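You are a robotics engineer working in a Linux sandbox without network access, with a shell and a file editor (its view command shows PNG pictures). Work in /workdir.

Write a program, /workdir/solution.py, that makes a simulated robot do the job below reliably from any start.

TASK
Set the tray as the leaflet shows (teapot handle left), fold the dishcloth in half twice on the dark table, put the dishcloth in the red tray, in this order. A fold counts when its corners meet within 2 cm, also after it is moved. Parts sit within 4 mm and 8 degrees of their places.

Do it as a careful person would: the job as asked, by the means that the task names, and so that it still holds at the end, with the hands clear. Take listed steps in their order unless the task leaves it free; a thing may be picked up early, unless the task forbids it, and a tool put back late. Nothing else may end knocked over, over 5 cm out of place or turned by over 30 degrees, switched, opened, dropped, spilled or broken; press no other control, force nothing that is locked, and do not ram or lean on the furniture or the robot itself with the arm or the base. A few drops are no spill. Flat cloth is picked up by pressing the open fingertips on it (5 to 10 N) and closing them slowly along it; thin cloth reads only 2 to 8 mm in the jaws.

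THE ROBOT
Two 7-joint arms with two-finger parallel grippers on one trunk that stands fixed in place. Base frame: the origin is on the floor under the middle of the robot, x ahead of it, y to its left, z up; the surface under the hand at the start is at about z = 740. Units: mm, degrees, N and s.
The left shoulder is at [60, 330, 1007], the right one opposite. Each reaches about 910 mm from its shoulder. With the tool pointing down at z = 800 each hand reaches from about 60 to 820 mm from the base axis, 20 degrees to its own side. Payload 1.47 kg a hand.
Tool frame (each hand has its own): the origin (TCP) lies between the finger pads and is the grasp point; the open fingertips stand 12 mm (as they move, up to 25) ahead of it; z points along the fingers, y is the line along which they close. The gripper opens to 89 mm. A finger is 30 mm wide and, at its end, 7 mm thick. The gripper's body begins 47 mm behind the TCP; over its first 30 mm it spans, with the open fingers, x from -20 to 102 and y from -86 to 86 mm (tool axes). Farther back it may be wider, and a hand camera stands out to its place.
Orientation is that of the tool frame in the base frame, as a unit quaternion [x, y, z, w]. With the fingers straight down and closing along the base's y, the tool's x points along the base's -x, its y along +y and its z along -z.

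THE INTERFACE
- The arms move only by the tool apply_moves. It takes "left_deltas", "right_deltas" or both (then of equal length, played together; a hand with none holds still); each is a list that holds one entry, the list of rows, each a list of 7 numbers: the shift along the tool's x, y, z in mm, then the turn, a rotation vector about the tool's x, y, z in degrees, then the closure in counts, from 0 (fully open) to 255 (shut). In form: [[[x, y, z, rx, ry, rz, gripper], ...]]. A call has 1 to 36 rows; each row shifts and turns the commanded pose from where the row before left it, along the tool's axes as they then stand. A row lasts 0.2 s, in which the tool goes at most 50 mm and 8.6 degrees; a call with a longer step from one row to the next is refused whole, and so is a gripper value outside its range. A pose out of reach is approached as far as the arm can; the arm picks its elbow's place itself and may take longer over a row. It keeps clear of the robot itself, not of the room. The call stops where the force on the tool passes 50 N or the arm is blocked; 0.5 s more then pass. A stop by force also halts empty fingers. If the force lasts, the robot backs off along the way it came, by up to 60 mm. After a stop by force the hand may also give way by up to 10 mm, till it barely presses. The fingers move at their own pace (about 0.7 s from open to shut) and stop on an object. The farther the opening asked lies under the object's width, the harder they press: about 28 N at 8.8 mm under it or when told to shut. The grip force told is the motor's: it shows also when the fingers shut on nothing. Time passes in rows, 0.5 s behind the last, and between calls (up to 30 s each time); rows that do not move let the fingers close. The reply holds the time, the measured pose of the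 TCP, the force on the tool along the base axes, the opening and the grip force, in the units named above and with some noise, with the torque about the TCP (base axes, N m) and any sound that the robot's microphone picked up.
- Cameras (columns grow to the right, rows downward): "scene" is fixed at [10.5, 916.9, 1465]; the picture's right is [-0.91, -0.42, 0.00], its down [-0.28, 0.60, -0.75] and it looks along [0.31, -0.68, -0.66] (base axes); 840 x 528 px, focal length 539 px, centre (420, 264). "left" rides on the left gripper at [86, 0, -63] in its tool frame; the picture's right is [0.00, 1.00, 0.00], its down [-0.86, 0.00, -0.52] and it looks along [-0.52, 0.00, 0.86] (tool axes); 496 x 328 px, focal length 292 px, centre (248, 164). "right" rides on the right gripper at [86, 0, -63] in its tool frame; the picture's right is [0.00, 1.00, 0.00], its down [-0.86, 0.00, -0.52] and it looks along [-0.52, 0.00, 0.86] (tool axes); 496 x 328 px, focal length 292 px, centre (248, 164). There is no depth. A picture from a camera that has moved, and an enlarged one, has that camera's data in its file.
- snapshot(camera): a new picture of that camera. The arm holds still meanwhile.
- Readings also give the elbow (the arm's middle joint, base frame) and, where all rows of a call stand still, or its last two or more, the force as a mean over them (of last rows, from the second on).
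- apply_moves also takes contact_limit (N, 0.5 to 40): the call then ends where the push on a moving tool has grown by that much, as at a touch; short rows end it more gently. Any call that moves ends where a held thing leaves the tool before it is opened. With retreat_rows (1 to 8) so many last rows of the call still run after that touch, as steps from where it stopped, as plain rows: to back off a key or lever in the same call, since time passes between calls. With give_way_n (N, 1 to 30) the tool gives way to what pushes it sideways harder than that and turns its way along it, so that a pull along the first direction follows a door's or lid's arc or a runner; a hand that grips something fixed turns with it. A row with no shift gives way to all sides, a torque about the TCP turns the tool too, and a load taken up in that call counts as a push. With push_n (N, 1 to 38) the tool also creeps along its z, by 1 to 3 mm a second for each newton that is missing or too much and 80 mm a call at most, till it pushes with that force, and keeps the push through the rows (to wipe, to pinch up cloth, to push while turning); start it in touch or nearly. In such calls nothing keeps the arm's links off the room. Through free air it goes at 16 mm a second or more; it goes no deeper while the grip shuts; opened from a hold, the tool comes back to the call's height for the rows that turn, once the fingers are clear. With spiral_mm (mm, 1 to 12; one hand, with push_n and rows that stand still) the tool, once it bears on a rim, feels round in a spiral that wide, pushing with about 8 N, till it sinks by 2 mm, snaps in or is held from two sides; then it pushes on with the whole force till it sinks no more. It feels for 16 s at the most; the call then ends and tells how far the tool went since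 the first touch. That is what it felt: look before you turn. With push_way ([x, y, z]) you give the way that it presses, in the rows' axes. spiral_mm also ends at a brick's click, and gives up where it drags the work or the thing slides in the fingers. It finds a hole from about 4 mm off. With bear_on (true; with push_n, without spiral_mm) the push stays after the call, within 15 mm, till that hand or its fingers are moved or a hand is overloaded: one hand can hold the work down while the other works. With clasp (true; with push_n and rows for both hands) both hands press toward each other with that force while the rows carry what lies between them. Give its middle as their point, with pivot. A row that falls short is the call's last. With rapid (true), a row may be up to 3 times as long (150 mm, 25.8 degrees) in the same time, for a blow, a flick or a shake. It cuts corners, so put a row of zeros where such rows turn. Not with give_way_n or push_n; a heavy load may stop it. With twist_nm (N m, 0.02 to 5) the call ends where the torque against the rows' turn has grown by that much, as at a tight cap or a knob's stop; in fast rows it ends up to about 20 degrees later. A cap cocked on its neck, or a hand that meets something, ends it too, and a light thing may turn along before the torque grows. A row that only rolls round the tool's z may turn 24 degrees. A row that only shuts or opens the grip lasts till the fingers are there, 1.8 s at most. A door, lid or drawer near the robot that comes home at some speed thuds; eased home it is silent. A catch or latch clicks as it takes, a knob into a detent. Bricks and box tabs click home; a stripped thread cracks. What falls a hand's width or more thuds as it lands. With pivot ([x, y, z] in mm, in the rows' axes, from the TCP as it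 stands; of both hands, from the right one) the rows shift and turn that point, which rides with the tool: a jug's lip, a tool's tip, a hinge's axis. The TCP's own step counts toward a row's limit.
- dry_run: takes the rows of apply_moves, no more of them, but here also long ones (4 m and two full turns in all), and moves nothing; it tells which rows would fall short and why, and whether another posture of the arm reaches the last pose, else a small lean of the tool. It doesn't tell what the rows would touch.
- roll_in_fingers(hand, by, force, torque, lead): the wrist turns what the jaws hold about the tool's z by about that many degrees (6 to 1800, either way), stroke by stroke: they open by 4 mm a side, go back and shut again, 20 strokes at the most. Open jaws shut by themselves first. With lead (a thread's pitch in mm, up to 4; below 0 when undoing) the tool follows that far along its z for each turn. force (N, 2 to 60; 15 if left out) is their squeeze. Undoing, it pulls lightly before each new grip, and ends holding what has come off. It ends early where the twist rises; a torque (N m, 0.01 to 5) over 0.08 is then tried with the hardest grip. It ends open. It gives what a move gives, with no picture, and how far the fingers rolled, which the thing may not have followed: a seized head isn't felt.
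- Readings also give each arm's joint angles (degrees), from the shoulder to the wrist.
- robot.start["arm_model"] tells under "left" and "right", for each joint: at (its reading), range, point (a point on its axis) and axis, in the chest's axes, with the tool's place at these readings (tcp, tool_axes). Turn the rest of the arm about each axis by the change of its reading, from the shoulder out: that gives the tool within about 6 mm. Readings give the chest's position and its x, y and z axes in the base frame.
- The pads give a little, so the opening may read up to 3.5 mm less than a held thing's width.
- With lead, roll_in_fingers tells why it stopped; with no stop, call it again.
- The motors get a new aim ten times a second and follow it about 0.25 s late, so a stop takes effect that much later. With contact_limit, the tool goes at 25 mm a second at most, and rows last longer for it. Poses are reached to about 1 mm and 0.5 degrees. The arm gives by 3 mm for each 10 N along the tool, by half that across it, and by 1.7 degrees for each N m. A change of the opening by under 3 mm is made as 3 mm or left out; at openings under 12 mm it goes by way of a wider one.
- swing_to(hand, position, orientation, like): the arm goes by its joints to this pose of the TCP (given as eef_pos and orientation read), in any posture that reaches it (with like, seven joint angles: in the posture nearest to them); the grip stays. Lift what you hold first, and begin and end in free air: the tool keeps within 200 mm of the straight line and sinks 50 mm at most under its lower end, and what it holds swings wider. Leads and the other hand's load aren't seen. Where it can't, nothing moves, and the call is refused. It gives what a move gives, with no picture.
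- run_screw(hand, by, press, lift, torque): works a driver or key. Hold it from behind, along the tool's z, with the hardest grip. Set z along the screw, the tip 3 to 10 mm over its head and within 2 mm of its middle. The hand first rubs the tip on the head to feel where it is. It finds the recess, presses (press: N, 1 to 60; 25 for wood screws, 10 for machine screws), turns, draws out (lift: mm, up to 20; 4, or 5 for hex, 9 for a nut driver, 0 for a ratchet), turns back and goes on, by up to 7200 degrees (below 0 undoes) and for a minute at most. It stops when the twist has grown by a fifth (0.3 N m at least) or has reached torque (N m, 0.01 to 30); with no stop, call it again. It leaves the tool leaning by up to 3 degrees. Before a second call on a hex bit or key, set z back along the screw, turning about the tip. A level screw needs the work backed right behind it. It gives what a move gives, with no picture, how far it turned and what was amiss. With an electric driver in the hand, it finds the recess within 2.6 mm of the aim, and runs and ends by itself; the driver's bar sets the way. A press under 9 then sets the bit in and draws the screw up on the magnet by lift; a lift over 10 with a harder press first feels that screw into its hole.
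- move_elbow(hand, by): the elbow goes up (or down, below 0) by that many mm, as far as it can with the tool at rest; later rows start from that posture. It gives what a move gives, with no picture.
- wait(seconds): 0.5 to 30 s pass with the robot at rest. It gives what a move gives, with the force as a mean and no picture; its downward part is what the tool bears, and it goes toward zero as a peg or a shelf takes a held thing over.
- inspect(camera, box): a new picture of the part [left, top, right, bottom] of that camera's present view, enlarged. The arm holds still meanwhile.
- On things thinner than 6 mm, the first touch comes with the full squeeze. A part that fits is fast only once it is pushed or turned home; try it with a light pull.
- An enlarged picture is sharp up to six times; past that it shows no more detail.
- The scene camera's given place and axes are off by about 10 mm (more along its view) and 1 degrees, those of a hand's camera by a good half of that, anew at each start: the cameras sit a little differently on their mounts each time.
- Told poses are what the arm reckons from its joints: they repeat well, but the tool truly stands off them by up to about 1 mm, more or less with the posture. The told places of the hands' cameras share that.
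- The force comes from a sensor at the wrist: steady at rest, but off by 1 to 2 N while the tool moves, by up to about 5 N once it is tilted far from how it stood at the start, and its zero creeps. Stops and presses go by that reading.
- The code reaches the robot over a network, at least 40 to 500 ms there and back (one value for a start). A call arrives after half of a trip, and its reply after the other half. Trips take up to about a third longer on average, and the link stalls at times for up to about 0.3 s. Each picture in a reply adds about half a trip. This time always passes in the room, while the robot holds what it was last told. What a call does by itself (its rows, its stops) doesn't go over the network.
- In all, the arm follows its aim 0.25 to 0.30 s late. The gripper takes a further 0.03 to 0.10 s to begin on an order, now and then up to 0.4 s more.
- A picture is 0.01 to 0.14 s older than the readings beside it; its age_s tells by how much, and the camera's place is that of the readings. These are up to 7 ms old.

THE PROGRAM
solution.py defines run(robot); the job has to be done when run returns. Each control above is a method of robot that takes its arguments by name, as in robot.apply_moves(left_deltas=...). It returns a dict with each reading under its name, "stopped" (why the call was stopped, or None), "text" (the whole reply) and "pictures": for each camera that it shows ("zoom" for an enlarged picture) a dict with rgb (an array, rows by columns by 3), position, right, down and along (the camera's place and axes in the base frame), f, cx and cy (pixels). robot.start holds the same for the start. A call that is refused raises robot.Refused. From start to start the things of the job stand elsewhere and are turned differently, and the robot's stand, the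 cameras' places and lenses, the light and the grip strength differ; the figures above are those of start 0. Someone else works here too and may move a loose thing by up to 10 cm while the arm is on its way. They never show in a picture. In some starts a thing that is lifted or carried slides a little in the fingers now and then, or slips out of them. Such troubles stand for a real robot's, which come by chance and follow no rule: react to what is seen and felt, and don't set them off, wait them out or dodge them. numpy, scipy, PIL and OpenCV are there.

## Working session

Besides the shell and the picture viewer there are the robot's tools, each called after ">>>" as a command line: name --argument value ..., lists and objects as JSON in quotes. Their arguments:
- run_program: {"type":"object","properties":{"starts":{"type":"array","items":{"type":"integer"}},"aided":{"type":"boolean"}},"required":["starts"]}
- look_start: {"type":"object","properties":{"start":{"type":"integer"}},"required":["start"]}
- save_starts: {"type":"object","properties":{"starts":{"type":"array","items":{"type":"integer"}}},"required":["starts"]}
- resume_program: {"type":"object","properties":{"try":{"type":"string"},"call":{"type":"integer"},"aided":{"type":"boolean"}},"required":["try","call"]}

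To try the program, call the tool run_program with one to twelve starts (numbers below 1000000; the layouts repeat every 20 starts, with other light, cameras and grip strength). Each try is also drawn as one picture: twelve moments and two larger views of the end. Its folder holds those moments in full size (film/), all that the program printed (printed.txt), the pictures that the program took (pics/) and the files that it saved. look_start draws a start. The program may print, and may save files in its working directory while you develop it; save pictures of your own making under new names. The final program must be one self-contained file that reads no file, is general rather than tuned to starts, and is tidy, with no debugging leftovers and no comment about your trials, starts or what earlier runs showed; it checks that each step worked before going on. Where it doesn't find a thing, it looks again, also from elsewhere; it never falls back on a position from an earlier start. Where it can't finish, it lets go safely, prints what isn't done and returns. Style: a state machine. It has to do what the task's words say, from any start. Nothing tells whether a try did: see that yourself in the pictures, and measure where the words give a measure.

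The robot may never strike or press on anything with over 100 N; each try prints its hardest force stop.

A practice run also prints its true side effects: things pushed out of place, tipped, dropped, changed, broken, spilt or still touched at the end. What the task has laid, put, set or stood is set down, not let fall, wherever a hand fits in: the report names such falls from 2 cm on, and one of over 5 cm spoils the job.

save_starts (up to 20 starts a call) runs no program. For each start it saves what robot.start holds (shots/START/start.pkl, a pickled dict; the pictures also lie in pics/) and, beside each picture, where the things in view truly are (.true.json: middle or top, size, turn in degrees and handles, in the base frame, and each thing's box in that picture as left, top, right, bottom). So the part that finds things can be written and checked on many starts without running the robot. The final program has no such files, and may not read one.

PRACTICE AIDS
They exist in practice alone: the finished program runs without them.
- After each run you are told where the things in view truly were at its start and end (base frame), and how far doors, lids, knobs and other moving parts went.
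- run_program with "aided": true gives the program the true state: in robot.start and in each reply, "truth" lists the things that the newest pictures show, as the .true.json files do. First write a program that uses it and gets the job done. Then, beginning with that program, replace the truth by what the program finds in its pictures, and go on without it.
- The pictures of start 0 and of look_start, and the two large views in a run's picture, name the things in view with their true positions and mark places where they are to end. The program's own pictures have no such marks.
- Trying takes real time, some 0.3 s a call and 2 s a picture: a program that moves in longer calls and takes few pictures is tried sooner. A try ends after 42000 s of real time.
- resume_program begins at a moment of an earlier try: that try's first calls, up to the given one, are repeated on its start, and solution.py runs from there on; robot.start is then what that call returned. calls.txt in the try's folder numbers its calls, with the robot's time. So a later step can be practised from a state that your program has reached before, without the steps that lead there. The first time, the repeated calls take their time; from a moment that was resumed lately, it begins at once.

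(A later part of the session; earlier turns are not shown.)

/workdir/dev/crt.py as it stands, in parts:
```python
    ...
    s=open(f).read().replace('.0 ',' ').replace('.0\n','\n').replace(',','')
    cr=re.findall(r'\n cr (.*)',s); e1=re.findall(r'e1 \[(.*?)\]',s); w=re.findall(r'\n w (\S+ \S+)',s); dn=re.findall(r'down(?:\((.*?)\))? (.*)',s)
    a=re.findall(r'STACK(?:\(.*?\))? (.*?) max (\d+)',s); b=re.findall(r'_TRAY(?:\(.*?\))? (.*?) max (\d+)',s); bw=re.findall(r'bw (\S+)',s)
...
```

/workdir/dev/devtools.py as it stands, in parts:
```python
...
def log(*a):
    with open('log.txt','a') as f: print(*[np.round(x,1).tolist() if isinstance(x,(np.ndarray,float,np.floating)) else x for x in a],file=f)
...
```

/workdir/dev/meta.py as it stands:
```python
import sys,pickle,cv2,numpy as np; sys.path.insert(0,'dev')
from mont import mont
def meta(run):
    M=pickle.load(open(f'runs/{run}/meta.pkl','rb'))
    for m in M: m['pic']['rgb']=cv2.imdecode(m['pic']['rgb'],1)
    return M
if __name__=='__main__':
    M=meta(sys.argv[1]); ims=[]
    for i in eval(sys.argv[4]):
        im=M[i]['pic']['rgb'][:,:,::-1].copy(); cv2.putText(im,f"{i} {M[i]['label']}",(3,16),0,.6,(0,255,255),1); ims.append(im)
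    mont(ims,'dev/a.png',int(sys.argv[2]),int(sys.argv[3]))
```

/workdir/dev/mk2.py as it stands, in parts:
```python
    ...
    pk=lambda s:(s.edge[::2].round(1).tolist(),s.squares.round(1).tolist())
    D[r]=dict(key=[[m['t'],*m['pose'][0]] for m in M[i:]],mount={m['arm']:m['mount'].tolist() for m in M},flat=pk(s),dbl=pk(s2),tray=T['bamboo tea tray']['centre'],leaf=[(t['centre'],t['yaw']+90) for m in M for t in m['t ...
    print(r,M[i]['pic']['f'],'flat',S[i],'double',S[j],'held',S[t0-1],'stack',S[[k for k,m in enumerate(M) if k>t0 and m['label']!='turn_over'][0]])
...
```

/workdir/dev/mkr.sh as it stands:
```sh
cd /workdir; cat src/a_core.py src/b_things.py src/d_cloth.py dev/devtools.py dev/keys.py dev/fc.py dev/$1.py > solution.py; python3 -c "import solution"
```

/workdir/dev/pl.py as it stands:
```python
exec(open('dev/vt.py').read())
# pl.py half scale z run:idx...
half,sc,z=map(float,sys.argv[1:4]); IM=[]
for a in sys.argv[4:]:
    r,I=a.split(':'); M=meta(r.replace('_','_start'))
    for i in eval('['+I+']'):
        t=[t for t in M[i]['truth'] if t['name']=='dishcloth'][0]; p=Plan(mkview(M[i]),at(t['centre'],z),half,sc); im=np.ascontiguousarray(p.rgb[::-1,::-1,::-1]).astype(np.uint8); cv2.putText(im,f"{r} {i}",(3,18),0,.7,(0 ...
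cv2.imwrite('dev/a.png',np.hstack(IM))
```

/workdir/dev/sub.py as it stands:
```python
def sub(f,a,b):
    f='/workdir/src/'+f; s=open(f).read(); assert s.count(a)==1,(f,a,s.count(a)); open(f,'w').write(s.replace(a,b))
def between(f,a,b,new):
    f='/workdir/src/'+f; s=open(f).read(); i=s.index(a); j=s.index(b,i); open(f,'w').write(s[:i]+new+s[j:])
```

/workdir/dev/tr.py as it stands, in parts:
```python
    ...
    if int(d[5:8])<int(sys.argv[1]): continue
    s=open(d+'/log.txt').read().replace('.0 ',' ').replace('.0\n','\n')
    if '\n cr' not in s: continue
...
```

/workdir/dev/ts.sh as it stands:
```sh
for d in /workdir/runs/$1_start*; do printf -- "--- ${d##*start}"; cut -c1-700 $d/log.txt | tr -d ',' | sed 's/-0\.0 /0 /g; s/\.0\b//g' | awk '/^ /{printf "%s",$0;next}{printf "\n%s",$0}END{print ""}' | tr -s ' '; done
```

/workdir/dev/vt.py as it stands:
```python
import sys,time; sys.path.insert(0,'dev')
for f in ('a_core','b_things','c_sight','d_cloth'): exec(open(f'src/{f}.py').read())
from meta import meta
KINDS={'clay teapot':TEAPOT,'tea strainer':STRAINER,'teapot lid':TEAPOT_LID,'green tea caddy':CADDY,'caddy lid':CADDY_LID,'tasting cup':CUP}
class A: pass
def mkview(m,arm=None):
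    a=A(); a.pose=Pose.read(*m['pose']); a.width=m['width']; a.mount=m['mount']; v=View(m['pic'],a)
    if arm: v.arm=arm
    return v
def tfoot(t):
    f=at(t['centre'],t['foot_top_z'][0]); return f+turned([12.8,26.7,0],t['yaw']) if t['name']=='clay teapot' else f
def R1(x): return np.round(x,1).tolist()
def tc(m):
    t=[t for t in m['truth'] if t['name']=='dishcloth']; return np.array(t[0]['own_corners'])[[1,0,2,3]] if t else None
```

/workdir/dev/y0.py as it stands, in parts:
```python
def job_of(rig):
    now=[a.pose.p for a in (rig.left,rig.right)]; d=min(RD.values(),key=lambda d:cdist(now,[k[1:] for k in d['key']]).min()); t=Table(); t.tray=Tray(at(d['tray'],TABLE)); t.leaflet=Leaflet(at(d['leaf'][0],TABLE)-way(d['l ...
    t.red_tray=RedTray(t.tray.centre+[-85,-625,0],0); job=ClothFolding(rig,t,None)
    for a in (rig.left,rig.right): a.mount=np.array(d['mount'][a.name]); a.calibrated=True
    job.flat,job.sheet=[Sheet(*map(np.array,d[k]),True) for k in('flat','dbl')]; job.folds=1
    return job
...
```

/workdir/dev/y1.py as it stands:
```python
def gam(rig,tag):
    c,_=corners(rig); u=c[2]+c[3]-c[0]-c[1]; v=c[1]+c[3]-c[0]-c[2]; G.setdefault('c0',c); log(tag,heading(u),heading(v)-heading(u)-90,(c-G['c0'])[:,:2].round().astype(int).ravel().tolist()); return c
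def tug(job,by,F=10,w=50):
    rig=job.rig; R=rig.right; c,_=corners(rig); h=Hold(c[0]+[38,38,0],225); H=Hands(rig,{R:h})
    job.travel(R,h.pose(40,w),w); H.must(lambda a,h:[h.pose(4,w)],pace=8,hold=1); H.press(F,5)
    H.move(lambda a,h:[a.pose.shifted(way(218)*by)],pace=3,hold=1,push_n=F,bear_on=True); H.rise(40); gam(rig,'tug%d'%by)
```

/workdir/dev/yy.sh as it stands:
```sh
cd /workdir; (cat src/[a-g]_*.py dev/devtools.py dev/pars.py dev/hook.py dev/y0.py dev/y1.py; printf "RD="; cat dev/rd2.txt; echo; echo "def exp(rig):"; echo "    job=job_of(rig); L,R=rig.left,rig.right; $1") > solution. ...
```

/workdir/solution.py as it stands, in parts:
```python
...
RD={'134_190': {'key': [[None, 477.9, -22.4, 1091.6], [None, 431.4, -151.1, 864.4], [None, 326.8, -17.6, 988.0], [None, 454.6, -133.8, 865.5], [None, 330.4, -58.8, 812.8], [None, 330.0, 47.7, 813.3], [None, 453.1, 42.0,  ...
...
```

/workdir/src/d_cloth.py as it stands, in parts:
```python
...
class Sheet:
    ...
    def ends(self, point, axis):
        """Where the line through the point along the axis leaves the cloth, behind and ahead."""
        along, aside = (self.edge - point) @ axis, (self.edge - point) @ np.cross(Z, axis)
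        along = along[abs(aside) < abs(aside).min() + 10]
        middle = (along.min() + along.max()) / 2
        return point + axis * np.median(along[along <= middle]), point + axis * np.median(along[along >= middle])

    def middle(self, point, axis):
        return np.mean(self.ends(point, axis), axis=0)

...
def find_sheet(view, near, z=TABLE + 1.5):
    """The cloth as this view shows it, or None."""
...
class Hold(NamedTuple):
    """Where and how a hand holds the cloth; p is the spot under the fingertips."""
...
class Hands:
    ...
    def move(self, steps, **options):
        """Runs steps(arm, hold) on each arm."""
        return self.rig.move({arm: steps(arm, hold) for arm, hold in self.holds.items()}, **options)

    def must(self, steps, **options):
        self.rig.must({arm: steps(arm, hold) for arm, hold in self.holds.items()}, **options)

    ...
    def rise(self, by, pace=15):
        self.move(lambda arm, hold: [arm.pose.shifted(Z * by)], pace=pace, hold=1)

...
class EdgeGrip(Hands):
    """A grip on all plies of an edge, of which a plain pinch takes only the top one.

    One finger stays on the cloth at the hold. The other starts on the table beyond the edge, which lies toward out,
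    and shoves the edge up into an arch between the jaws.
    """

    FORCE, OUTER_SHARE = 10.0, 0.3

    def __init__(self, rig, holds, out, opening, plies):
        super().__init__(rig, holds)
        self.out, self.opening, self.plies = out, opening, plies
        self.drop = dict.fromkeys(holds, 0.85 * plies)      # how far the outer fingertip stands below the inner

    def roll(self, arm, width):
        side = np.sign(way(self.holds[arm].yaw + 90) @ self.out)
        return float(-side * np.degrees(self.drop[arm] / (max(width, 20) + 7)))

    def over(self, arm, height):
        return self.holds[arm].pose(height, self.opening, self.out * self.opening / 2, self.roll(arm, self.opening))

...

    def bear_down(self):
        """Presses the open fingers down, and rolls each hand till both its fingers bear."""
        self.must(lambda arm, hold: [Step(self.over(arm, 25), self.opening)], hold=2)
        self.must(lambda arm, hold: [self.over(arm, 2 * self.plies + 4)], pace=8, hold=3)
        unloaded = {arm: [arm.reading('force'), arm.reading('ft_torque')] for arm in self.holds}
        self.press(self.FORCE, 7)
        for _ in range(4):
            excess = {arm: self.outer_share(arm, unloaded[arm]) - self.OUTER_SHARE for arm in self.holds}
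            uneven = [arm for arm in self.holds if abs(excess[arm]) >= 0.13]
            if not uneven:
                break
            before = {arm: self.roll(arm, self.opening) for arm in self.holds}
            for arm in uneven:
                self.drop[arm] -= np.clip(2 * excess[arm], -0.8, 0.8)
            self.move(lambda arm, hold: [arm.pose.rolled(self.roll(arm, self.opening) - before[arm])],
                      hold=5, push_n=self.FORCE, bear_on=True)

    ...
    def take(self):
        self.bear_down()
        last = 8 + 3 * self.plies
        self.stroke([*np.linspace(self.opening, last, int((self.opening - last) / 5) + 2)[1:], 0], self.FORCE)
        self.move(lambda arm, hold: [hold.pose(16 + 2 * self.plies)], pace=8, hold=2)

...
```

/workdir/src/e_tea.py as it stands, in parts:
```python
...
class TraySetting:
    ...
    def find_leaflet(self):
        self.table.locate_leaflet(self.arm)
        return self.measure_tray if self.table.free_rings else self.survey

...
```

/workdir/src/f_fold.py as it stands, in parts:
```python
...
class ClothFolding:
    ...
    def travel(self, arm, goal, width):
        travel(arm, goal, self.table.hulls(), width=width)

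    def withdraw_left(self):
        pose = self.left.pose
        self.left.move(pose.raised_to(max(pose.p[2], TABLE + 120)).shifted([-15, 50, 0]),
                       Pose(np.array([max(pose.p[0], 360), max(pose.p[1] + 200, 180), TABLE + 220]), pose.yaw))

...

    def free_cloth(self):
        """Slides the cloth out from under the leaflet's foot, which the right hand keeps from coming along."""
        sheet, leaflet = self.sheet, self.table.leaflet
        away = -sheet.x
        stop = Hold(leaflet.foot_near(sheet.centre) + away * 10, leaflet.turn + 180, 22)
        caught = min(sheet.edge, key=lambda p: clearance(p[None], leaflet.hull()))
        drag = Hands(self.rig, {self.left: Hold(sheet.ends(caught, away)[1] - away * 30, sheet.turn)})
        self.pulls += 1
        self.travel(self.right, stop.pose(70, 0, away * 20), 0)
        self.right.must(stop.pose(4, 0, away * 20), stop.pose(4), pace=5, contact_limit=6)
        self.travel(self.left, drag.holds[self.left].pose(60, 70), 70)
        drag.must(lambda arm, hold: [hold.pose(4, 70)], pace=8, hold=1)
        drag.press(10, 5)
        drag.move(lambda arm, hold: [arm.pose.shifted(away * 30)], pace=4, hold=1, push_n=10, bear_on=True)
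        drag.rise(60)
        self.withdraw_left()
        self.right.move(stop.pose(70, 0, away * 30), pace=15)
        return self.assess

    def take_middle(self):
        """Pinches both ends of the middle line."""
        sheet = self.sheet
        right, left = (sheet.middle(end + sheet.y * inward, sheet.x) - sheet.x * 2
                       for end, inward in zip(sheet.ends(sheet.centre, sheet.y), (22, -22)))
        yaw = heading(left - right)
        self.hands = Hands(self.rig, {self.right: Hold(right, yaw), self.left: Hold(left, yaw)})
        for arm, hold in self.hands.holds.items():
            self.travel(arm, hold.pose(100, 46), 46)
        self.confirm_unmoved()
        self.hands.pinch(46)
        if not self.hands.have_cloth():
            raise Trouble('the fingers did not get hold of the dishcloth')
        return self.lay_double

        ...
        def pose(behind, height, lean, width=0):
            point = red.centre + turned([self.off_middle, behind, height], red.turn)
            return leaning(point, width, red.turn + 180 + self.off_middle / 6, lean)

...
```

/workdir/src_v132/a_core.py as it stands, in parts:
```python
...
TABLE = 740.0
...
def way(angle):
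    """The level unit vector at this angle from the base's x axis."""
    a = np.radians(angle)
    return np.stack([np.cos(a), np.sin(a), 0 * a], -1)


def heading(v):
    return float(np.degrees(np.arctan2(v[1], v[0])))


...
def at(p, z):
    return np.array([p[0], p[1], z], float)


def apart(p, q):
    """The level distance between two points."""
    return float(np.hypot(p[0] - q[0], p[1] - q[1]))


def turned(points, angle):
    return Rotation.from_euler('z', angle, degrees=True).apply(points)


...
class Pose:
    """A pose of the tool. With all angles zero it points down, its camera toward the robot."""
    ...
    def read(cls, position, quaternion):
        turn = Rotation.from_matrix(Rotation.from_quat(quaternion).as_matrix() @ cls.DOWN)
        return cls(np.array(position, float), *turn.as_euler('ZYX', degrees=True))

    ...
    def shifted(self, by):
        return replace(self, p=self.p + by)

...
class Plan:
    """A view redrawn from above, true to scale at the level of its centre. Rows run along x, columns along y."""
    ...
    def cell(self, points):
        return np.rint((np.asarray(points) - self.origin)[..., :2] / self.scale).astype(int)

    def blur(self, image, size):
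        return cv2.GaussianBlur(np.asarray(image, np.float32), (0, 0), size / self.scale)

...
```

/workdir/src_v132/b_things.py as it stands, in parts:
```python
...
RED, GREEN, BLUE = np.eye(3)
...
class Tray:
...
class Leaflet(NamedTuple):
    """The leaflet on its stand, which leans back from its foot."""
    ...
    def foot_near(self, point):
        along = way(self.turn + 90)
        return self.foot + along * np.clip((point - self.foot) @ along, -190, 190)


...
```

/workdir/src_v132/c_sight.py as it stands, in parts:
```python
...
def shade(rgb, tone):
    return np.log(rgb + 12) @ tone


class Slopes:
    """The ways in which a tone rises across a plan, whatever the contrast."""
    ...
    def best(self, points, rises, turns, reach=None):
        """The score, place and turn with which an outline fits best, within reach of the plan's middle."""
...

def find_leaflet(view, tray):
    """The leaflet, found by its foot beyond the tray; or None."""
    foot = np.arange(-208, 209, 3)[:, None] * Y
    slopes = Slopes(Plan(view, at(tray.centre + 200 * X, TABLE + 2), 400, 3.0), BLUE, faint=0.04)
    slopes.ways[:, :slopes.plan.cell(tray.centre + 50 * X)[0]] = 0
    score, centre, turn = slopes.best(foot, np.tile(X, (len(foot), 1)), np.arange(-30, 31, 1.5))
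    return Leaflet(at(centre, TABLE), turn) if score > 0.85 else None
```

>>> resume_program --try "134_start197" --call 209 --aided true

```text
start 197: the program ran to its end; ended at 389 s after 14 calls; force stops 1, the hardest at 70 N; side effects: none; picture: runs/141_start197/film.png
truly, at the start (base frame, mm): clay teapot middle [320.0, 373.0, 772.0], turned 178.0 degrees; tea strainer middle [251.0, 240.0, 758.0], turned 31.0 degrees; teapot lid middle [259.0, 61.0, 756.0], turned 88.0 degrees; green tea caddy middle [299.0, 145.0, 775.0], turned 61.0 degrees; caddy lid middle [342.0, 68.0, 750.0], turned 90.0 degrees; tasting cup middle [366.0, 506.0, 765.0], turned -35.0 degrees; tasting cup middle [478.0, 514.0, 765.0], turned -155.0 degrees; tasting cup middle [459.0, 422.0, 765.0], turned -156.0 degrees; tasting cup middle [706.0, 375.0, 765.0], turned 77.0 degrees; dishcloth middle [437.0, -129.0, 741.0], its own corners [[260.0, 13.0, 741.0], [261.0, -261.0, 741.0], [605.0, -265.0, 741.0], [603.0, 9.0, 742.0]], 100% lying open; dark table top [530.0, 0.0, 740.0], turned -90.0 degrees; bamboo tea tray middle [485.0, 225.0, 748.0], turned -90.0 degrees; tea tray leaflet middle [718.0, 90.0, 873.0], turned -96.0 degrees; red tray middle [400.0, -400.0, 755.0], turned -90.0 degrees
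truly, at the end (base frame, mm): clay teapot middle [530.0, 272.0, 780.0], turned -179.0 degrees; teapot lid middle [518.0, 244.0, 823.0], turned 168.0 degrees; green tea caddy middle [525.0, 136.0, 783.0], turned 61.0 degrees; caddy lid middle [526.0, 136.0, 815.0], turned 102.0 degrees; tasting cup middle [432.0, 192.0, 773.0], turned 175.0 degrees; tasting cup middle [432.0, 257.0, 773.0], turned -45.0 degrees; tasting cup middle [433.0, 128.0, 773.0], turned 164.0 degrees; tasting cup middle [432.0, 322.0, 773.0], turned 97.0 degrees; dishcloth middle [571.0, -148.0, 741.0], its own corners [[410.0, 9.0, 741.0], [387.0, -263.0, 741.0], [729.0, -293.0, 741.0], [712.0, -27.0, 741.0]], 100% lying open; dark table top [530.0, 0.0, 740.0], turned -90.0 degrees; tea tray leaflet middle [786.0, 84.0, 873.0], turned -78.0 degrees; bamboo tea tray middle [485.0, 225.0, 748.0], turned -90.0 degrees
```

```bash
cd /workdir && sh dev/ts.sh 141; python3 dev/pl.py 230 .8 741.5 141_197:2,-3,-1
```

```text
--- 197
0 -0.7 1 [0 0 0 0 0 0 0 0]
STOP 388.5 stopped in row 13 (right hand): the force on the tool passed its limit at 70 N (the readings are from after the stop); t [('right' [773 -121 880] [-138 -53 142 68 22 48 23])] []
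TROUBLE free_cloth a move did not get through (stopped in row 13 (right hand): the force on the tool passed i 388 pic 5 88.8 0 [338.4 268.4]
'a move did not get through ({stop})')
<run_path>.Trouble: a move did not get through (stopped in row 13 (right hand): the force on the tool passed its limit at 70 N (the readings are from after the stop); the commanded pose is now the measured one)
```

View /workdir/dev/a.png

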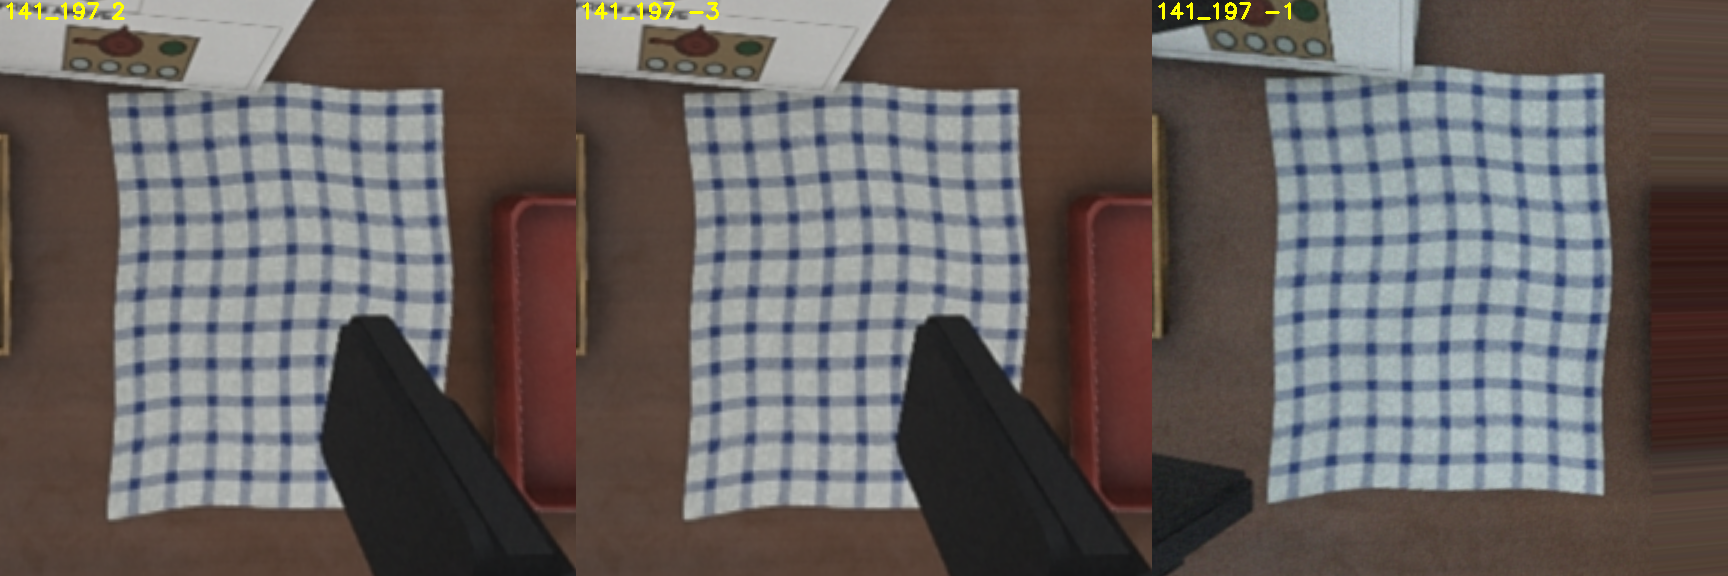

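```bash
cd /workdir && python3 - <<'EOF'
exec(open('dev/vt.py').read())
D=eval(open('dev/rd2.txt').read()); M=meta('141_start197')
print('used', [r for r,d in D.items() if np.allclose(d['mount']['left'],M[0]['mount'])])
print([(m['label'],m['arm'],R1(m['pose'][0])) for m in M])
for k in range(3):
    for r in ('134_197',[r for r,d in D.items() if np.allclose(d['mount']['left'],M[0]['mount'])][0]):
        m=dict(M[k]); m['mount']=np.array(D[r]['mount']['left']); print(k,r,find_leaflet(mkview(m),Tray(at(D[r]['tray'],TABLE))))
EOF
ls runs | tail -3
```

```text
used ['134_57']
[('look_at', 'left', [526.2, 207.0, 1188.5]), ('look_at', 'left', [546.4, 355.0, 1189.1]), ('look_at', 'left', [548.7, 54.8, 1187.5]), ('look_at', 'left', [647.5, 224.9, 1188.1]), ('look_at', 'right', [473.0, -68.2, 1088.5])]
0 134_197 Leaflet(foot=array([624., 107., 740.]), turn=np.float64(-6.0))
0 134_57 None
1 134_197 Leaflet(foot=array([624., 107., 740.]), turn=np.float64(-6.0))
1 134_57 None
2 134_197 Leaflet(foot=array([624., 113., 740.]), turn=np.float64(-6.0))
2 134_57 None
139_start197
140_start191
141_start197
```

```bash
cd /workdir && python3 - <<'EOF'
exec(open('dev/vt.py').read())
D=eval(open('dev/rd2.txt').read()); M=meta('141_start197')
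for r in ('134_197','134_57'):
    m=dict(M[3]); m['mount']=np.array(D[r]['mount']['left']); print(r,m['mount'].round(1),find_leaflet(mkview(m),Tray(at(D[r]['tray'],TABLE))))
cv2.imwrite('dev/a.png',np.hstack([M[k]['pic']['rgb'][...,::-1] for k in (0,3)]))
EOF
```

```text
134_197 [ -1.1   3.9 -13.5   0.6  -0.1   0.6] Leaflet(foot=array([903., 413., 740.]), turn=np.float64(0.0))
134_57 [-6.3  0.4 -1.5 -0.8  0.   0.2] Leaflet(foot=array([864.,  20., 740.]), turn=np.float64(0.0))
```

View /workdir/dev/a.png

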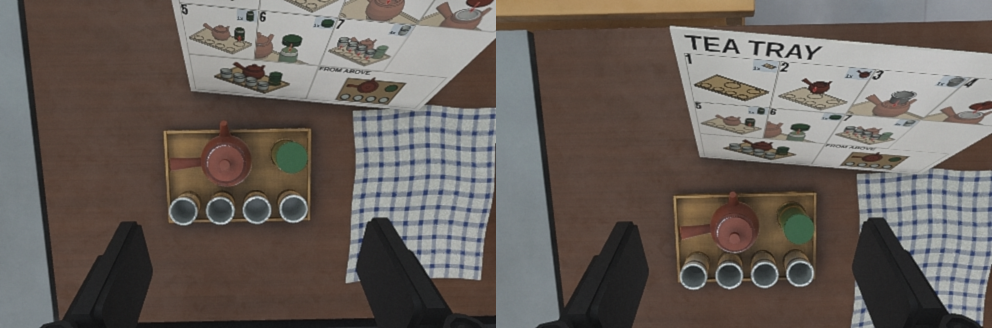

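```bash
cd /workdir && python3 - <<'EOF'
import sys; sys.path.insert(0,'/workdir/dev')
from sub import *
f='/workdir/src/c_sight.py'; s=open(f).read(); i=s.index('def find_leaflet')
open(f,'w').write(s[:i]+'''def find_leaflet(view, tray):
    """The leaflet, found by its foot: the long edge beyond the tray at which dark table meets white; or None."""
    foot = np.arange(-208, 209, 3)[:, None] * Y
    plan = Plan(view, at(tray.centre + 200 * X, TABLE + 2), 400, 3.0)
    slopes, light = Slopes(plan, BLUE, faint=0.04), plan.blur(shade(plan.rgb, BLUE), 3)
    slopes.ways *= np.roll(light, -4, 0) - np.roll(light, 4, 0) > 0.4
    first, last = (plan.cell(tray.centre + beyond * X)[0] for beyond in (50, 310))
    slopes.ways[:, :first] = slopes.ways[:, last:] = 0
    score, centre, turn = slopes.best(foot, np.tile(X, (len(foot), 1)), np.arange(-30, 31, 1.5))
    return Leaflet(at(centre, TABLE), turn) if score > 0.85 else None
''')
EOF
cat > dev/lf.py <<'EOF'
exec(open('dev/vt.py').read())
import glob
def fl(view,tray,w):
    foot = np.arange(-208, 209, 3)[:, None] * Y
    plan = Plan(view, at(tray.centre + 200 * X, TABLE + 2), 400, 3.0)
    slopes, light = Slopes(plan, BLUE, faint=0.04), plan.blur(shade(plan.rgb, BLUE), 3)
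    slopes.ways *= np.where(np.roll(light, -4, 0) - np.roll(light, 4, 0) > 0.4,1,w).astype(np.float32)
    first, last = (plan.cell(tray.centre + beyond * X)[0] for beyond in (50, 310))
    slopes.ways[:, :first] = slopes.ways[:, last:] = 0
    return slopes.best(foot, np.tile(X, (len(foot), 1)), np.arange(-30, 31, 1.5))
for d in sorted(glob.glob('runs/1[23][24]_start*')+['runs/141_start197','runs/100_start157']):
    M=meta(d[5:]); T={t['name']:t for m in M[::-1] for t in m['truth']}
    if 'tea tray leaflet' not in T: continue
    tray=Tray(at(T['bamboo tea tray']['centre'],TABLE)); t=T['tea tray leaflet']; ft=at(t['centre'],TABLE)-way(t['yaw']+90)*97; o=[]
    for k,m in enumerate(M):
        if m['arm']=='left' and m['pose'][0][2]>1170 and (k>0 or '141' in d):
            for w in (1,.5):
                s,c,a=fl(mkview(m),tray,w); o.append('%.2f(%d %d)'%(s,*(c-ft)[:2]))
            o.append('|')
    print(d[5:8],d[14:],*o)
EOF
python3 dev/lf.py
```

```text
100 157 0.84(8 -5) 0.74(8 9) | 0.83(8 6) 0.74(8 6) | 0.85(8 12) 0.73(8 18) | 0.87(0 -2) 0.76(0 3) | 0.86(0 -5) 0.75(0 3) | 0.87(0 -5) 0.75(0 3) | 0.95(-3 -5) 0.90(-3 0) | 0.94(-3 -8) 0.90(-3 -8) |
122 180 0.95(5 -11) 0.92(5 -11) | 0.95(2 -2) 0.93(-1 1) | 0.94(2 -2) 0.92(-1 1) | 0.94(2 -5) 0.92(-1 -2) | 0.95(2 -2) 0.92(-1 1) | 0.94(2 -2) 0.93(-1 -2) | 0.94(2 -2) 0.93(-1 -2) |
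122 181 0.96(-6 -8) 0.93(-6 -2) | 0.95(0 0) 0.92(0 9) |
122 182 0.93(0 20) 0.89(-2 0) | 0.33(-59 -111) 0.17(-26 -333) | 0.95(0 8) 0.88(-2 0) | 0.95(0 8) 0.88(-2 -3) |
122 183 0.94(-7 7) 0.86(-7 7) | 0.92(-1 4) 0.82(-1 4) |
122 184 0.92(9 6) 0.85(9 6) | 0.90(3 6) 0.77(3 15) |
122 185 0.94(-2 -6) 0.85(-2 -6) | 0.30(-83 80) 0.15(-83 80) | 0.95(0 0) 0.83(0 0) | 0.95(0 0) 0.85(0 0) |
122 186 0.94(4 -1) 0.85(1 7) | 0.94(-1 1) 0.82(-1 1) |
122 187 0.94(1 -3) 0.87(1 -3) | 0.94(-1 2) 0.87(-1 0) |
124 180
132 188 0.93(5 9) 0.92(5 9) | 0.93(0 9) 0.89(0 3) |
132 189 0.94(3 -7) 0.90(3 1) | 0.94(0 1) 0.89(0 7) |
132 190 0.95(2 14) 0.89(0 5) | 0.95(0 0) 0.89(0 8) | 0.95(0 2) 0.88(-3 -3) | 0.94(0 2) 0.85(0 11) | 0.94(0 2) 0.86(0 5) |
132 191 0.95(-1 -9) 0.89(-4 -3) | 0.94(-1 0) 0.90(-1 -6) |
132 192 0.94(-7 2) 0.92(-7 -6) | 0.93(-1 2) 0.90(-1 -3) |
132 193 0.95(4 -1) 0.87(4 -7) | 0.94(-1 4) 0.85(1 -7) |
132 194 0.95(3 -9) 0.92(3 -3) | 0.94(-2 -6) 0.91(-2 0) |
132 195 0.93(-2 -3) 0.90(-2 -3) | 0.94(-2 2) 0.94(-2 2) | 0.94(-2 0) 0.93(-2 -9) | 0.94(-2 2) 0.94(-2 2) | 0.94(-2 2) 0.92(-2 -6) | 0.94(-2 0) 0.93(-2 -9) |
132 196 0.96(1 -10) 0.86(1 -10) | 0.95(1 -1) 0.85(1 -1) |
132 197 0.86(-3 0) 0.76(-3 0) | 0.85(0 3) 0.76(0 3) | 0.84(-3 9) 0.74(-3 6) | 0.87(0 3) 0.76(0 6) | 0.94(-3 3) 0.91(-6 -5) |
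132 198 0.96(1 2) 0.88(1 2) | 0.95(1 0) 0.84(1 0) |
132 199 0.96(10 -3) 0.89(10 5) | 0.39(-67 38) 0.20(-67 38) | 0.93(-1 5) 0.85(-1 5) | 0.94(-1 2) 0.85(-1 5) |
134 162 0.94(-2 0) 0.84(-2 5) | 0.94(0 8) 0.82(0 14) |
134 170 0.95(0 -9) 0.87(-3 -15) | 0.94(0 -3) 0.84(0 2) |
134 190 0.95(2 17) 0.89(0 5) | 0.94(0 0) 0.86(0 5) |
134 191 0.95(-1 -12) 0.91(-1 -15) | 0.94(-1 0) 0.88(-1 0) |
134 197 0.85(-3 0) 0.75(-3 0) | 0.85(0 9) 0.76(0 9) | 0.85(-3 6) 0.75(-3 6) | 0.86(2 6) 0.74(2 6) | 0.95(0 -2) 0.91(0 6) |
134 56 0.96(1 -7) 0.90(-2 -10) | 0.95(1 -1) 0.86(1 -1) |
134 57 0.85(8 -11) 0.74(8 -2) | 0.87(2 3) 0.75(2 3) | 0.87(2 3) 0.74(2 3) | 0.95(0 0) 0.88(0 3) |
134 58 0.95(7 2) 0.89(7 -3) | 0.35(-58 -39) 0.26(-43 269) | 0.95(-1 8) 0.88(-1 2) | 0.94(-1 8) 0.87(-1 5) |
141 197 0.82(-9 12) 0.71(-9 18) | 0.83(-9 12) 0.74(-9 9) | 0.83(-12 3) 0.72(-12 3) | 0.79(-9 -2) 0.71(-9 6) |
```

```bash
cd /workdir && sed -i 's/if score > 0.85 else None/if score > 0.65 else None/' src/c_sight.py && sed -i "s/key=\[\[m\['t'\],\*m\['pose'\]\[0\]\] for m in M\[i:\]\]/key=[[t,*m['pose'][0]] for t,m in zip([float(l.split()[1]) for l in open(f'runs\/{d}\/calls.txt') if 'snapshot' in l],M)]/" dev/mk2.py && python3 - <<'EOF'
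s=open('/workdir/dev/y0.py').read()
s=s.replace("now=[a.pose.p for a in (rig.left,rig.right)]; d=min(RD.values(),key=lambda d:cdist(now,[k[1:] for k in d['key']]).min());","now=[[rig.reply['time_s']-1,*a.pose.p] for a in (rig.left,rig.right)]; ds=[d for d in RD.values() if cdist(now,d['key']).min()<1.5]; assert len(ds)==1,len(ds); d=ds[0];")
open('/workdir/dev/y0.py','w').write(s)
EOF
rm dev/rd2.txt; python3 dev/mk2.py 134_190 134_170 134_197 134_191 122_186 134_162 >/dev/null; sh dev/yy.sh "G['half']=210; job.sheet=job.flat; job.flat=None; job.table.locate_leaflet(L); L.go_to_rest(); gam(rig,'0'); go(job.assess,'take_middle'); gam(rig,'1'); go(job.take_middle,'take_edge')"
```

```text
(no output)
```

>>> resume_program --try "134_start197" --call 209 --aided true

```text
start 197: the program ran to its end; ended at 456 s after 38 calls; force stops 0; side effects: none; picture: runs/142_start197/film.png
truly, at the start (base frame, mm): clay teapot middle [320.0, 373.0, 772.0], turned 178.0 degrees; tea strainer middle [251.0, 240.0, 758.0], turned 31.0 degrees; teapot lid middle [259.0, 61.0, 756.0], turned 88.0 degrees; green tea caddy middle [299.0, 145.0, 775.0], turned 61.0 degrees; caddy lid middle [342.0, 68.0, 750.0], turned 90.0 degrees; tasting cup middle [366.0, 506.0, 765.0], turned -35.0 degrees; tasting cup middle [478.0, 514.0, 765.0], turned -155.0 degrees; tasting cup middle [459.0, 422.0, 765.0], turned -156.0 degrees; tasting cup middle [706.0, 375.0, 765.0], turned 77.0 degrees; dishcloth middle [437.0, -129.0, 741.0], its own corners [[260.0, 13.0, 741.0], [261.0, -261.0, 741.0], [605.0, -265.0, 741.0], [603.0, 9.0, 742.0]], 100% lying open; dark table top [530.0, 0.0, 740.0], turned -90.0 degrees; bamboo tea tray middle [485.0, 225.0,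 748.0], turned -90.0 degrees; tea tray leaflet middle [718.0, 90.0, 873.0], turned -96.0 degrees; red tray middle [400.0, -400.0, 755.0], turned -90.0 degrees
truly, at the end (base frame, mm): clay teapot middle [530.0, 272.0, 780.0], turned -179.0 degrees; teapot lid middle [518.0, 244.0, 823.0], turned 168.0 degrees; green tea caddy middle [525.0, 136.0, 783.0], turned 61.0 degrees; caddy lid middle [526.0, 136.0, 815.0], turned 102.0 degrees; tasting cup middle [432.0, 192.0, 773.0], turned 175.0 degrees; tasting cup middle [432.0, 257.0, 773.0], turned -45.0 degrees; tasting cup middle [433.0, 128.0, 773.0], turned 164.0 degrees; tasting cup middle [432.0, 322.0, 773.0], turned 97.0 degrees; dishcloth middle [388.0, -121.0, 742.0], its own corners [[300.0, 22.0, 742.0], [306.0, -251.0, 742.0], [312.0, -261.0, 741.0], [311.0, 11.0, 741.0]], 53% lying open; dark table top [530.0, 0.0, 740.0], turned -90.0 degrees; towel basket top [400.0, -400.0, 745.0], turned -90.0 degrees; bamboo tea tray middle [485.0, 225.0, 748.0], turned -90.0 degrees; tea tray leaflet middle [715.0, 90.0, 873.0], turned -97.0 degrees; red tray middle [400.0, -400.0, 755.0], turned -90.0 degrees
```

```bash
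cd /workdir && sh dev/ts.sh 142
```

```text
--- 197
0 -0.7 1 [0 0 0 0 0 0 0 0]
1 -0.1 2.3 [-18 2 -27 -4 -20 5 -29 0]
e1 [-6 10 -11 11] [178 286]
```

```bash
cd /workdir && python3 - <<'EOF'
import sys; sys.path.insert(0,'/workdir/dev')
from sub import *
between('f_fold.py','    def free_cloth','    def take_middle','''    def free_cloth(self):
        """Slides the cloth out from under the leaflet's foot, which the right hand keeps from coming along.

        The left hand pulls evenly with a finger on either side of the caught threads, lest the weave be skewed.
        """
        sheet, leaflet, away = self.sheet, self.table.leaflet, -self.sheet.x
        stop = Hold(leaflet.foot_near(sheet.centre) + away * 10, leaflet.turn + 180, 22)
        hold = Hold(sheet.ends(stop.p, away)[1] - away * 30 + sheet.y * 22, sheet.turn)
        drag = EdgeGrip(self.rig, {self.left: hold}, -sheet.y, 70, 0)
        self.pulls += 1
        self.travel(self.right, stop.pose(70, 0, away * 20), 0)
        self.right.must(stop.pose(4, 0, away * 20), stop.pose(4), pace=5, contact_limit=6)
        self.travel(self.left, drag.over(self.left, 60), 70)
        drag.bear_down(outer_share=0.5)
        drag.move(lambda arm, hold: [arm.pose.shifted(away * 30)], pace=4, hold=1, push_n=drag.FORCE, bear_on=True)
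        drag.rise(60)
        self.withdraw_left()
        self.right.move(stop.pose(70, 0, away * 30), pace=15)
        return self.assess

''')
sub('d_cloth.py','FORCE, OUTER_SHARE = 10.0, 0.3','FORCE = 10.0')
sub('d_cloth.py','def bear_down(self):','def bear_down(self, outer_share):')
sub('d_cloth.py','- self.OUTER_SHARE for','- outer_share for')
sub('d_cloth.py','        self.bear_down()\n','        self.bear_down(outer_share=0.3)\n')
EOF
cat >> dev/y1.py <<'EOF'
_os=EdgeGrip.outer_share
def os2(self,arm,u):
    s=_os(self,arm,u); log(' sh%d'%(100*s),*([arm.pose.p] if not self.plies else [])); return s
EdgeGrip.outer_share=os2
EOF
sh dev/yy.sh "G['half']=210; job.sheet=job.flat; job.flat=None; job.table.locate_leaflet(L); L.go_to_rest(); gam(rig,'0'); go(job.assess,'take_middle'); gam(rig,'1'); go(job.take_middle,'take_edge')"
```

```text
(no output)
```

>>> resume_program --try "134_start197" --call 209 --aided true

```text
start 197: the program ran to its end; ended at 450 s after 39 calls; force stops 0; side effects: none; picture: runs/143_start197/film.png
truly, at the start (base frame, mm): clay teapot middle [320.0, 373.0, 772.0], turned 178.0 degrees; tea strainer middle [251.0, 240.0, 758.0], turned 31.0 degrees; teapot lid middle [259.0, 61.0, 756.0], turned 88.0 degrees; green tea caddy middle [299.0, 145.0, 775.0], turned 61.0 degrees; caddy lid middle [342.0, 68.0, 750.0], turned 90.0 degrees; tasting cup middle [366.0, 506.0, 765.0], turned -35.0 degrees; tasting cup middle [478.0, 514.0, 765.0], turned -155.0 degrees; tasting cup middle [459.0, 422.0, 765.0], turned -156.0 degrees; tasting cup middle [706.0, 375.0, 765.0], turned 77.0 degrees; dishcloth middle [437.0, -129.0, 741.0], its own corners [[260.0, 13.0, 741.0], [261.0, -261.0, 741.0],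 [605.0, -265.0, 741.0], [603.0, 9.0, 742.0]], 100% lying open; dark table top [530.0, 0.0, 740.0], turned -90.0 degrees; bamboo tea tray middle [485.0, 225.0, 748.0], turned -90.0 degrees; tea tray leaflet middle [718.0, 90.0, 873.0], turned -96.0 degrees; red tray middle [400.0, -400.0, 755.0], turned -90.0 degrees
truly, at the end (base frame, mm): clay teapot middle [530.0, 272.0, 780.0], turned -179.0 degrees; teapot lid middle [518.0, 244.0, 823.0], turned 168.0 degrees; green tea caddy middle [525.0, 136.0, 783.0], turned 61.0 degrees; caddy lid middle [526.0, 136.0, 815.0], turned 102.0 degrees; tasting cup middle [432.0, 192.0, 773.0], turned 175.0 degrees; tasting cup middle [432.0, 257.0, 773.0], turned -45.0 degrees; tasting cup middle [433.0, 128.0, 773.0], turned 164.0 degrees; tasting cup middle [432.0, 322.0, 773.0], turned 97.0 degrees; dishcloth middle [402.0, -118.0, 743.0], its own corners [[330.0, 30.0, 741.0], [326.0, -239.0, 743.0], [328.0, -265.0, 741.0], [307.0, 7.0, 741.0]], 55% lying open; dark table top [530.0, 0.0, 740.0], turned -90.0 degrees; towel basket top [400.0, -400.0, 745.0], turned -90.0 degrees; bamboo tea tray middle [485.0, 225.0, 748.0], turned -90.0 degrees; tea tray leaflet middle [715.0, 90.0, 873.0], turned -97.0 degrees; red tray middle [400.0, -400.0, 755.0], turned -90.0 degrees
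```

```bash
cd /workdir && sh dev/ts.sh 143
```

```text
--- 197
0 -0.7 1 [0 0 0 0 0 0 0 0] sh28 [299.8 -92.2 759.9] sh27 [299.8 -92.1 759.9] sh40 [300.1 -93 759.9]
1 0.7 1.1 [-25 4 -31 -10 -26 8 -33 2]
e1 [-2 26 23 23] [183 295]
```

```bash
cd /workdir && cat > dev/hp.py <<'EOF'
exec(open('dev/vt.py').read())
import glob,re
O=[]
for d in sorted(glob.glob('runs/*_start*')):
    if int(d[5:8])<int(sys.argv[1]): continue
    try: s=open(d+'/log.txt').read()
    except: continue
    e=re.findall(r'e1 \[(.*?)\]',s)
    if not e: continue
    M=meta(d[5:]); I=[k for k,m in enumerate(M) if m['label'].startswith('confirm') and m['arm']=='right']
    if not I: continue
    i=I[0]-1; c=tc(M[i])
    if apart(c[0],c[2])<300: continue
    a=heading(c[2]+c[3]-c[0]-c[1]); s=find_sheet(mkview(M[i]),c.mean(0)); H=[s.middle(end+s.y*w,s.x) for end,w in zip(s.ends(s.centre,s.y),(22,-22))]
    dx=(Pose.read(*M[I[0]]['pose']).p-H[0])@s.x
    h=[turned(h-(c[k]+c[k+2])/2,-a)[0]+dx for k,h in enumerate(H)]
    O.append((round(h[1],1),round(h[0],1),round(dx),d[5:8]+'_'+d[14:],e[0].replace(',','')))
for o in sorted(O): print(*o,end='  |  ')
EOF
python3 dev/hp.py 55; python3 dev/pl.py 230 .8 741.5 143_197:-3,-1
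```

```text
-3.7 0.7 -2 101_170 -3 27 21 27  |  -3.4 -3.9 -3 132_197 -9 11 -10 13  |  -3.2 -4.2 -5 122_182 -1 3 -7 3  |  -2.9 -4.0 -3 134_197 -3 9 -12 12  |  -2.4 -2.6 -3 132_191 -12 9 -6 10  |  -1.8 0.9 -2 122_183 -4 3 -11 4  |  -1.2 -3.4 -2 143_197 -2 26 23 23  |  -1.0 -1.3 -2 100_166 -5 4 -8 5  |  -0.8 -2.6 -2 134_56 -8 4 -6 6  |  -0.8 -0.1 -2 132_189 -9 4 -10 5  |  -0.7 -2.8 -3 100_157 -4 7 -12 9  |  -0.7 -1.8 -3 134_170 -2 1 -11 1  |  -0.7 -1.7 -1 142_197 -6 10 -11 11  |  -0.6 -3.1 -3 115_175 -3 4 -8 4  |  -0.6 -3.0 -3 101_171 -8 2 -12 4  |  -0.6 0.4 -3 100_162 -2 3 -11 3  |  -0.6 4.4 -1 101_162 -11 7 -11 8  |  -0.3 -3.3 -3 132_198 -7 2 -10 3  |  -0.3 -2.8 -3 132_188 -8 3 -8 5  |  -0.2 -1.8 -3 132_195 -7 3 -10 5  |  0.0 -2.6 -1 086_148 -9 3 -9 6  |  0.0 -1.9 -2 122_180 -4 3 -9 4  |  -0.0 -0.5 0 056_126 -7 3 -11 5  |  0.1 -2.7 -2 132_199 -3 3 -8 5  |  0.1 -2.3 -2 134_191 -3 7 -10 7  |  0.2 -2.0 -3 140_191 -5 1 -10 5  |  0.2 -1.9 -3 122_181 -6 2 -11 4  |  0.2 -1.3 -1 056_134 -7 7 -5 8  |  0.2 0.0 -1 132_194 -7 3 -7 8  |  0.3 -2.6 -3 101_169 -6 3 -10 4  |  0.4 -3.9 -3 122_186 -8 3 -9 4  |  0.4 1.0 0 055_134 -6 4 -10 5  |  0.5 -5.2 -4 132_190 4 -2 -19 1  |  0.5 -2.3 -2 115_172 -5 1 -13 1  |  0.5 -2.0 -3 100_163 3 -2 -12 1  |  0.5 -0.4 -2 101_155 -8 3 -10 6  |  0.6 -1.2 -2 101_163 -2 2 -11 4  |  0.6 0.6 -1 056_132 -5 3 -9 4  |  0.7 -1.6 -2 132_196 -6 1 -10 4  |  0.7 -0.9 -2 086_147 -7 3 -10 5  |  0.8 -1.1 -2 115_176 -2 4 -10 4  |  0.9 -1.3 -2 115_173 -5 3 -8 -2  |  1.0 -3.0 -3 100_164 -5 3 -10 4  |  1.0 -0.8 -1 056_131 -5 2 -11 3  |  1.0 1.6 -1 086_151 -7 2 -13 3  |  1.1 -0.3 -2 134_190 -9 4 -8 7  |  1.1 0.6 -1 062_138 -2 1 -11 2  |  1.2 -2.8 -2 101_167 2 1 -8 2  |  1.3 -0.2 -1 086_150 -4 2 -12 2  |  1.4 -2.9 -3 100_155 -5 1 -12 3  |  1.4 0.3 -1 056_129 -10 8 -11 8  |  1.5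 -1.1 -1 086_152 -8 2 -11 4  |  1.5 -0.3 -2 132_193 -5 2 -12 3  |  1.5 1.3 0 086_146 -8 2 -10 4  |  1.7 -0.6 -1 122_185 -4 2 -11 3  |  1.7 0.8 -1 134_162 -2 3 -9 5  |  1.8 0.2 -1 122_184 -5 4 -8 5  |  1.8 1.0 0 055_131 -6 2 -12 2  |  2.0 -0.8 -2 089_155 -4 1 -13 2  |  2.0 0.1 -1 059_136 -2 0 -13 1  |  2.1 -1.0 -2 115_174 -5 3 -10 4  |  2.2 -0.0 -2 132_192 -6 1 -13 2  |  2.3 -0.2 -1 089_160 -7 3 -9 5  |  2.4 -0.7 -2 062_141 -5 1 -11 3  |  2.4 2.0 1 086_145 -8 5 -5 -5  |  2.5 1.7 0 086_149 -8 5 -8 7  |  2.6 -2.0 -1 100_165 -8 2 -11 4  |  2.6 -0.2 0 059_135 -4 2 -11 3  |  2.7 -4.0 -1 062_142 15 -12 -29 9  |  2.7 -1.2 -1 100_161 -10 6 -8 7  |  2.7 0.2 -1 134_58 -5 4 -8 6  |  2.7 2.3 -1 089_159 -10 6 -10 6  |  2.8 -0.9 -1 101_168 -5 2 -9 4  |  2.9 0.3 0 062_144 -7 2 -12 4  |  2.9 0.8 0 089_154 -12 5 -8 6  |  3.0 -2.5 -1 062_143 -3 2 -9 4  |  3.0 -0.3 -2 134_57 -8 12 -15 15  |  3.2 0.1 1 089_156 -7 2 -11 3  |  3.2 0.3 -1 122_187 -6 1 -10 4  |  3.4 0.8 1 062_140 0 2 -8 2  |  3.4 2.6 0 055_133 -7 1 -13 2  |  3.7 3.0 1 089_153 -9 5 -11 5  |  4.0 2.0 1 055_129 -7 2 -10 4  |  7.9 1.5 1 089_157 -18 -33 -177 67  |  
```

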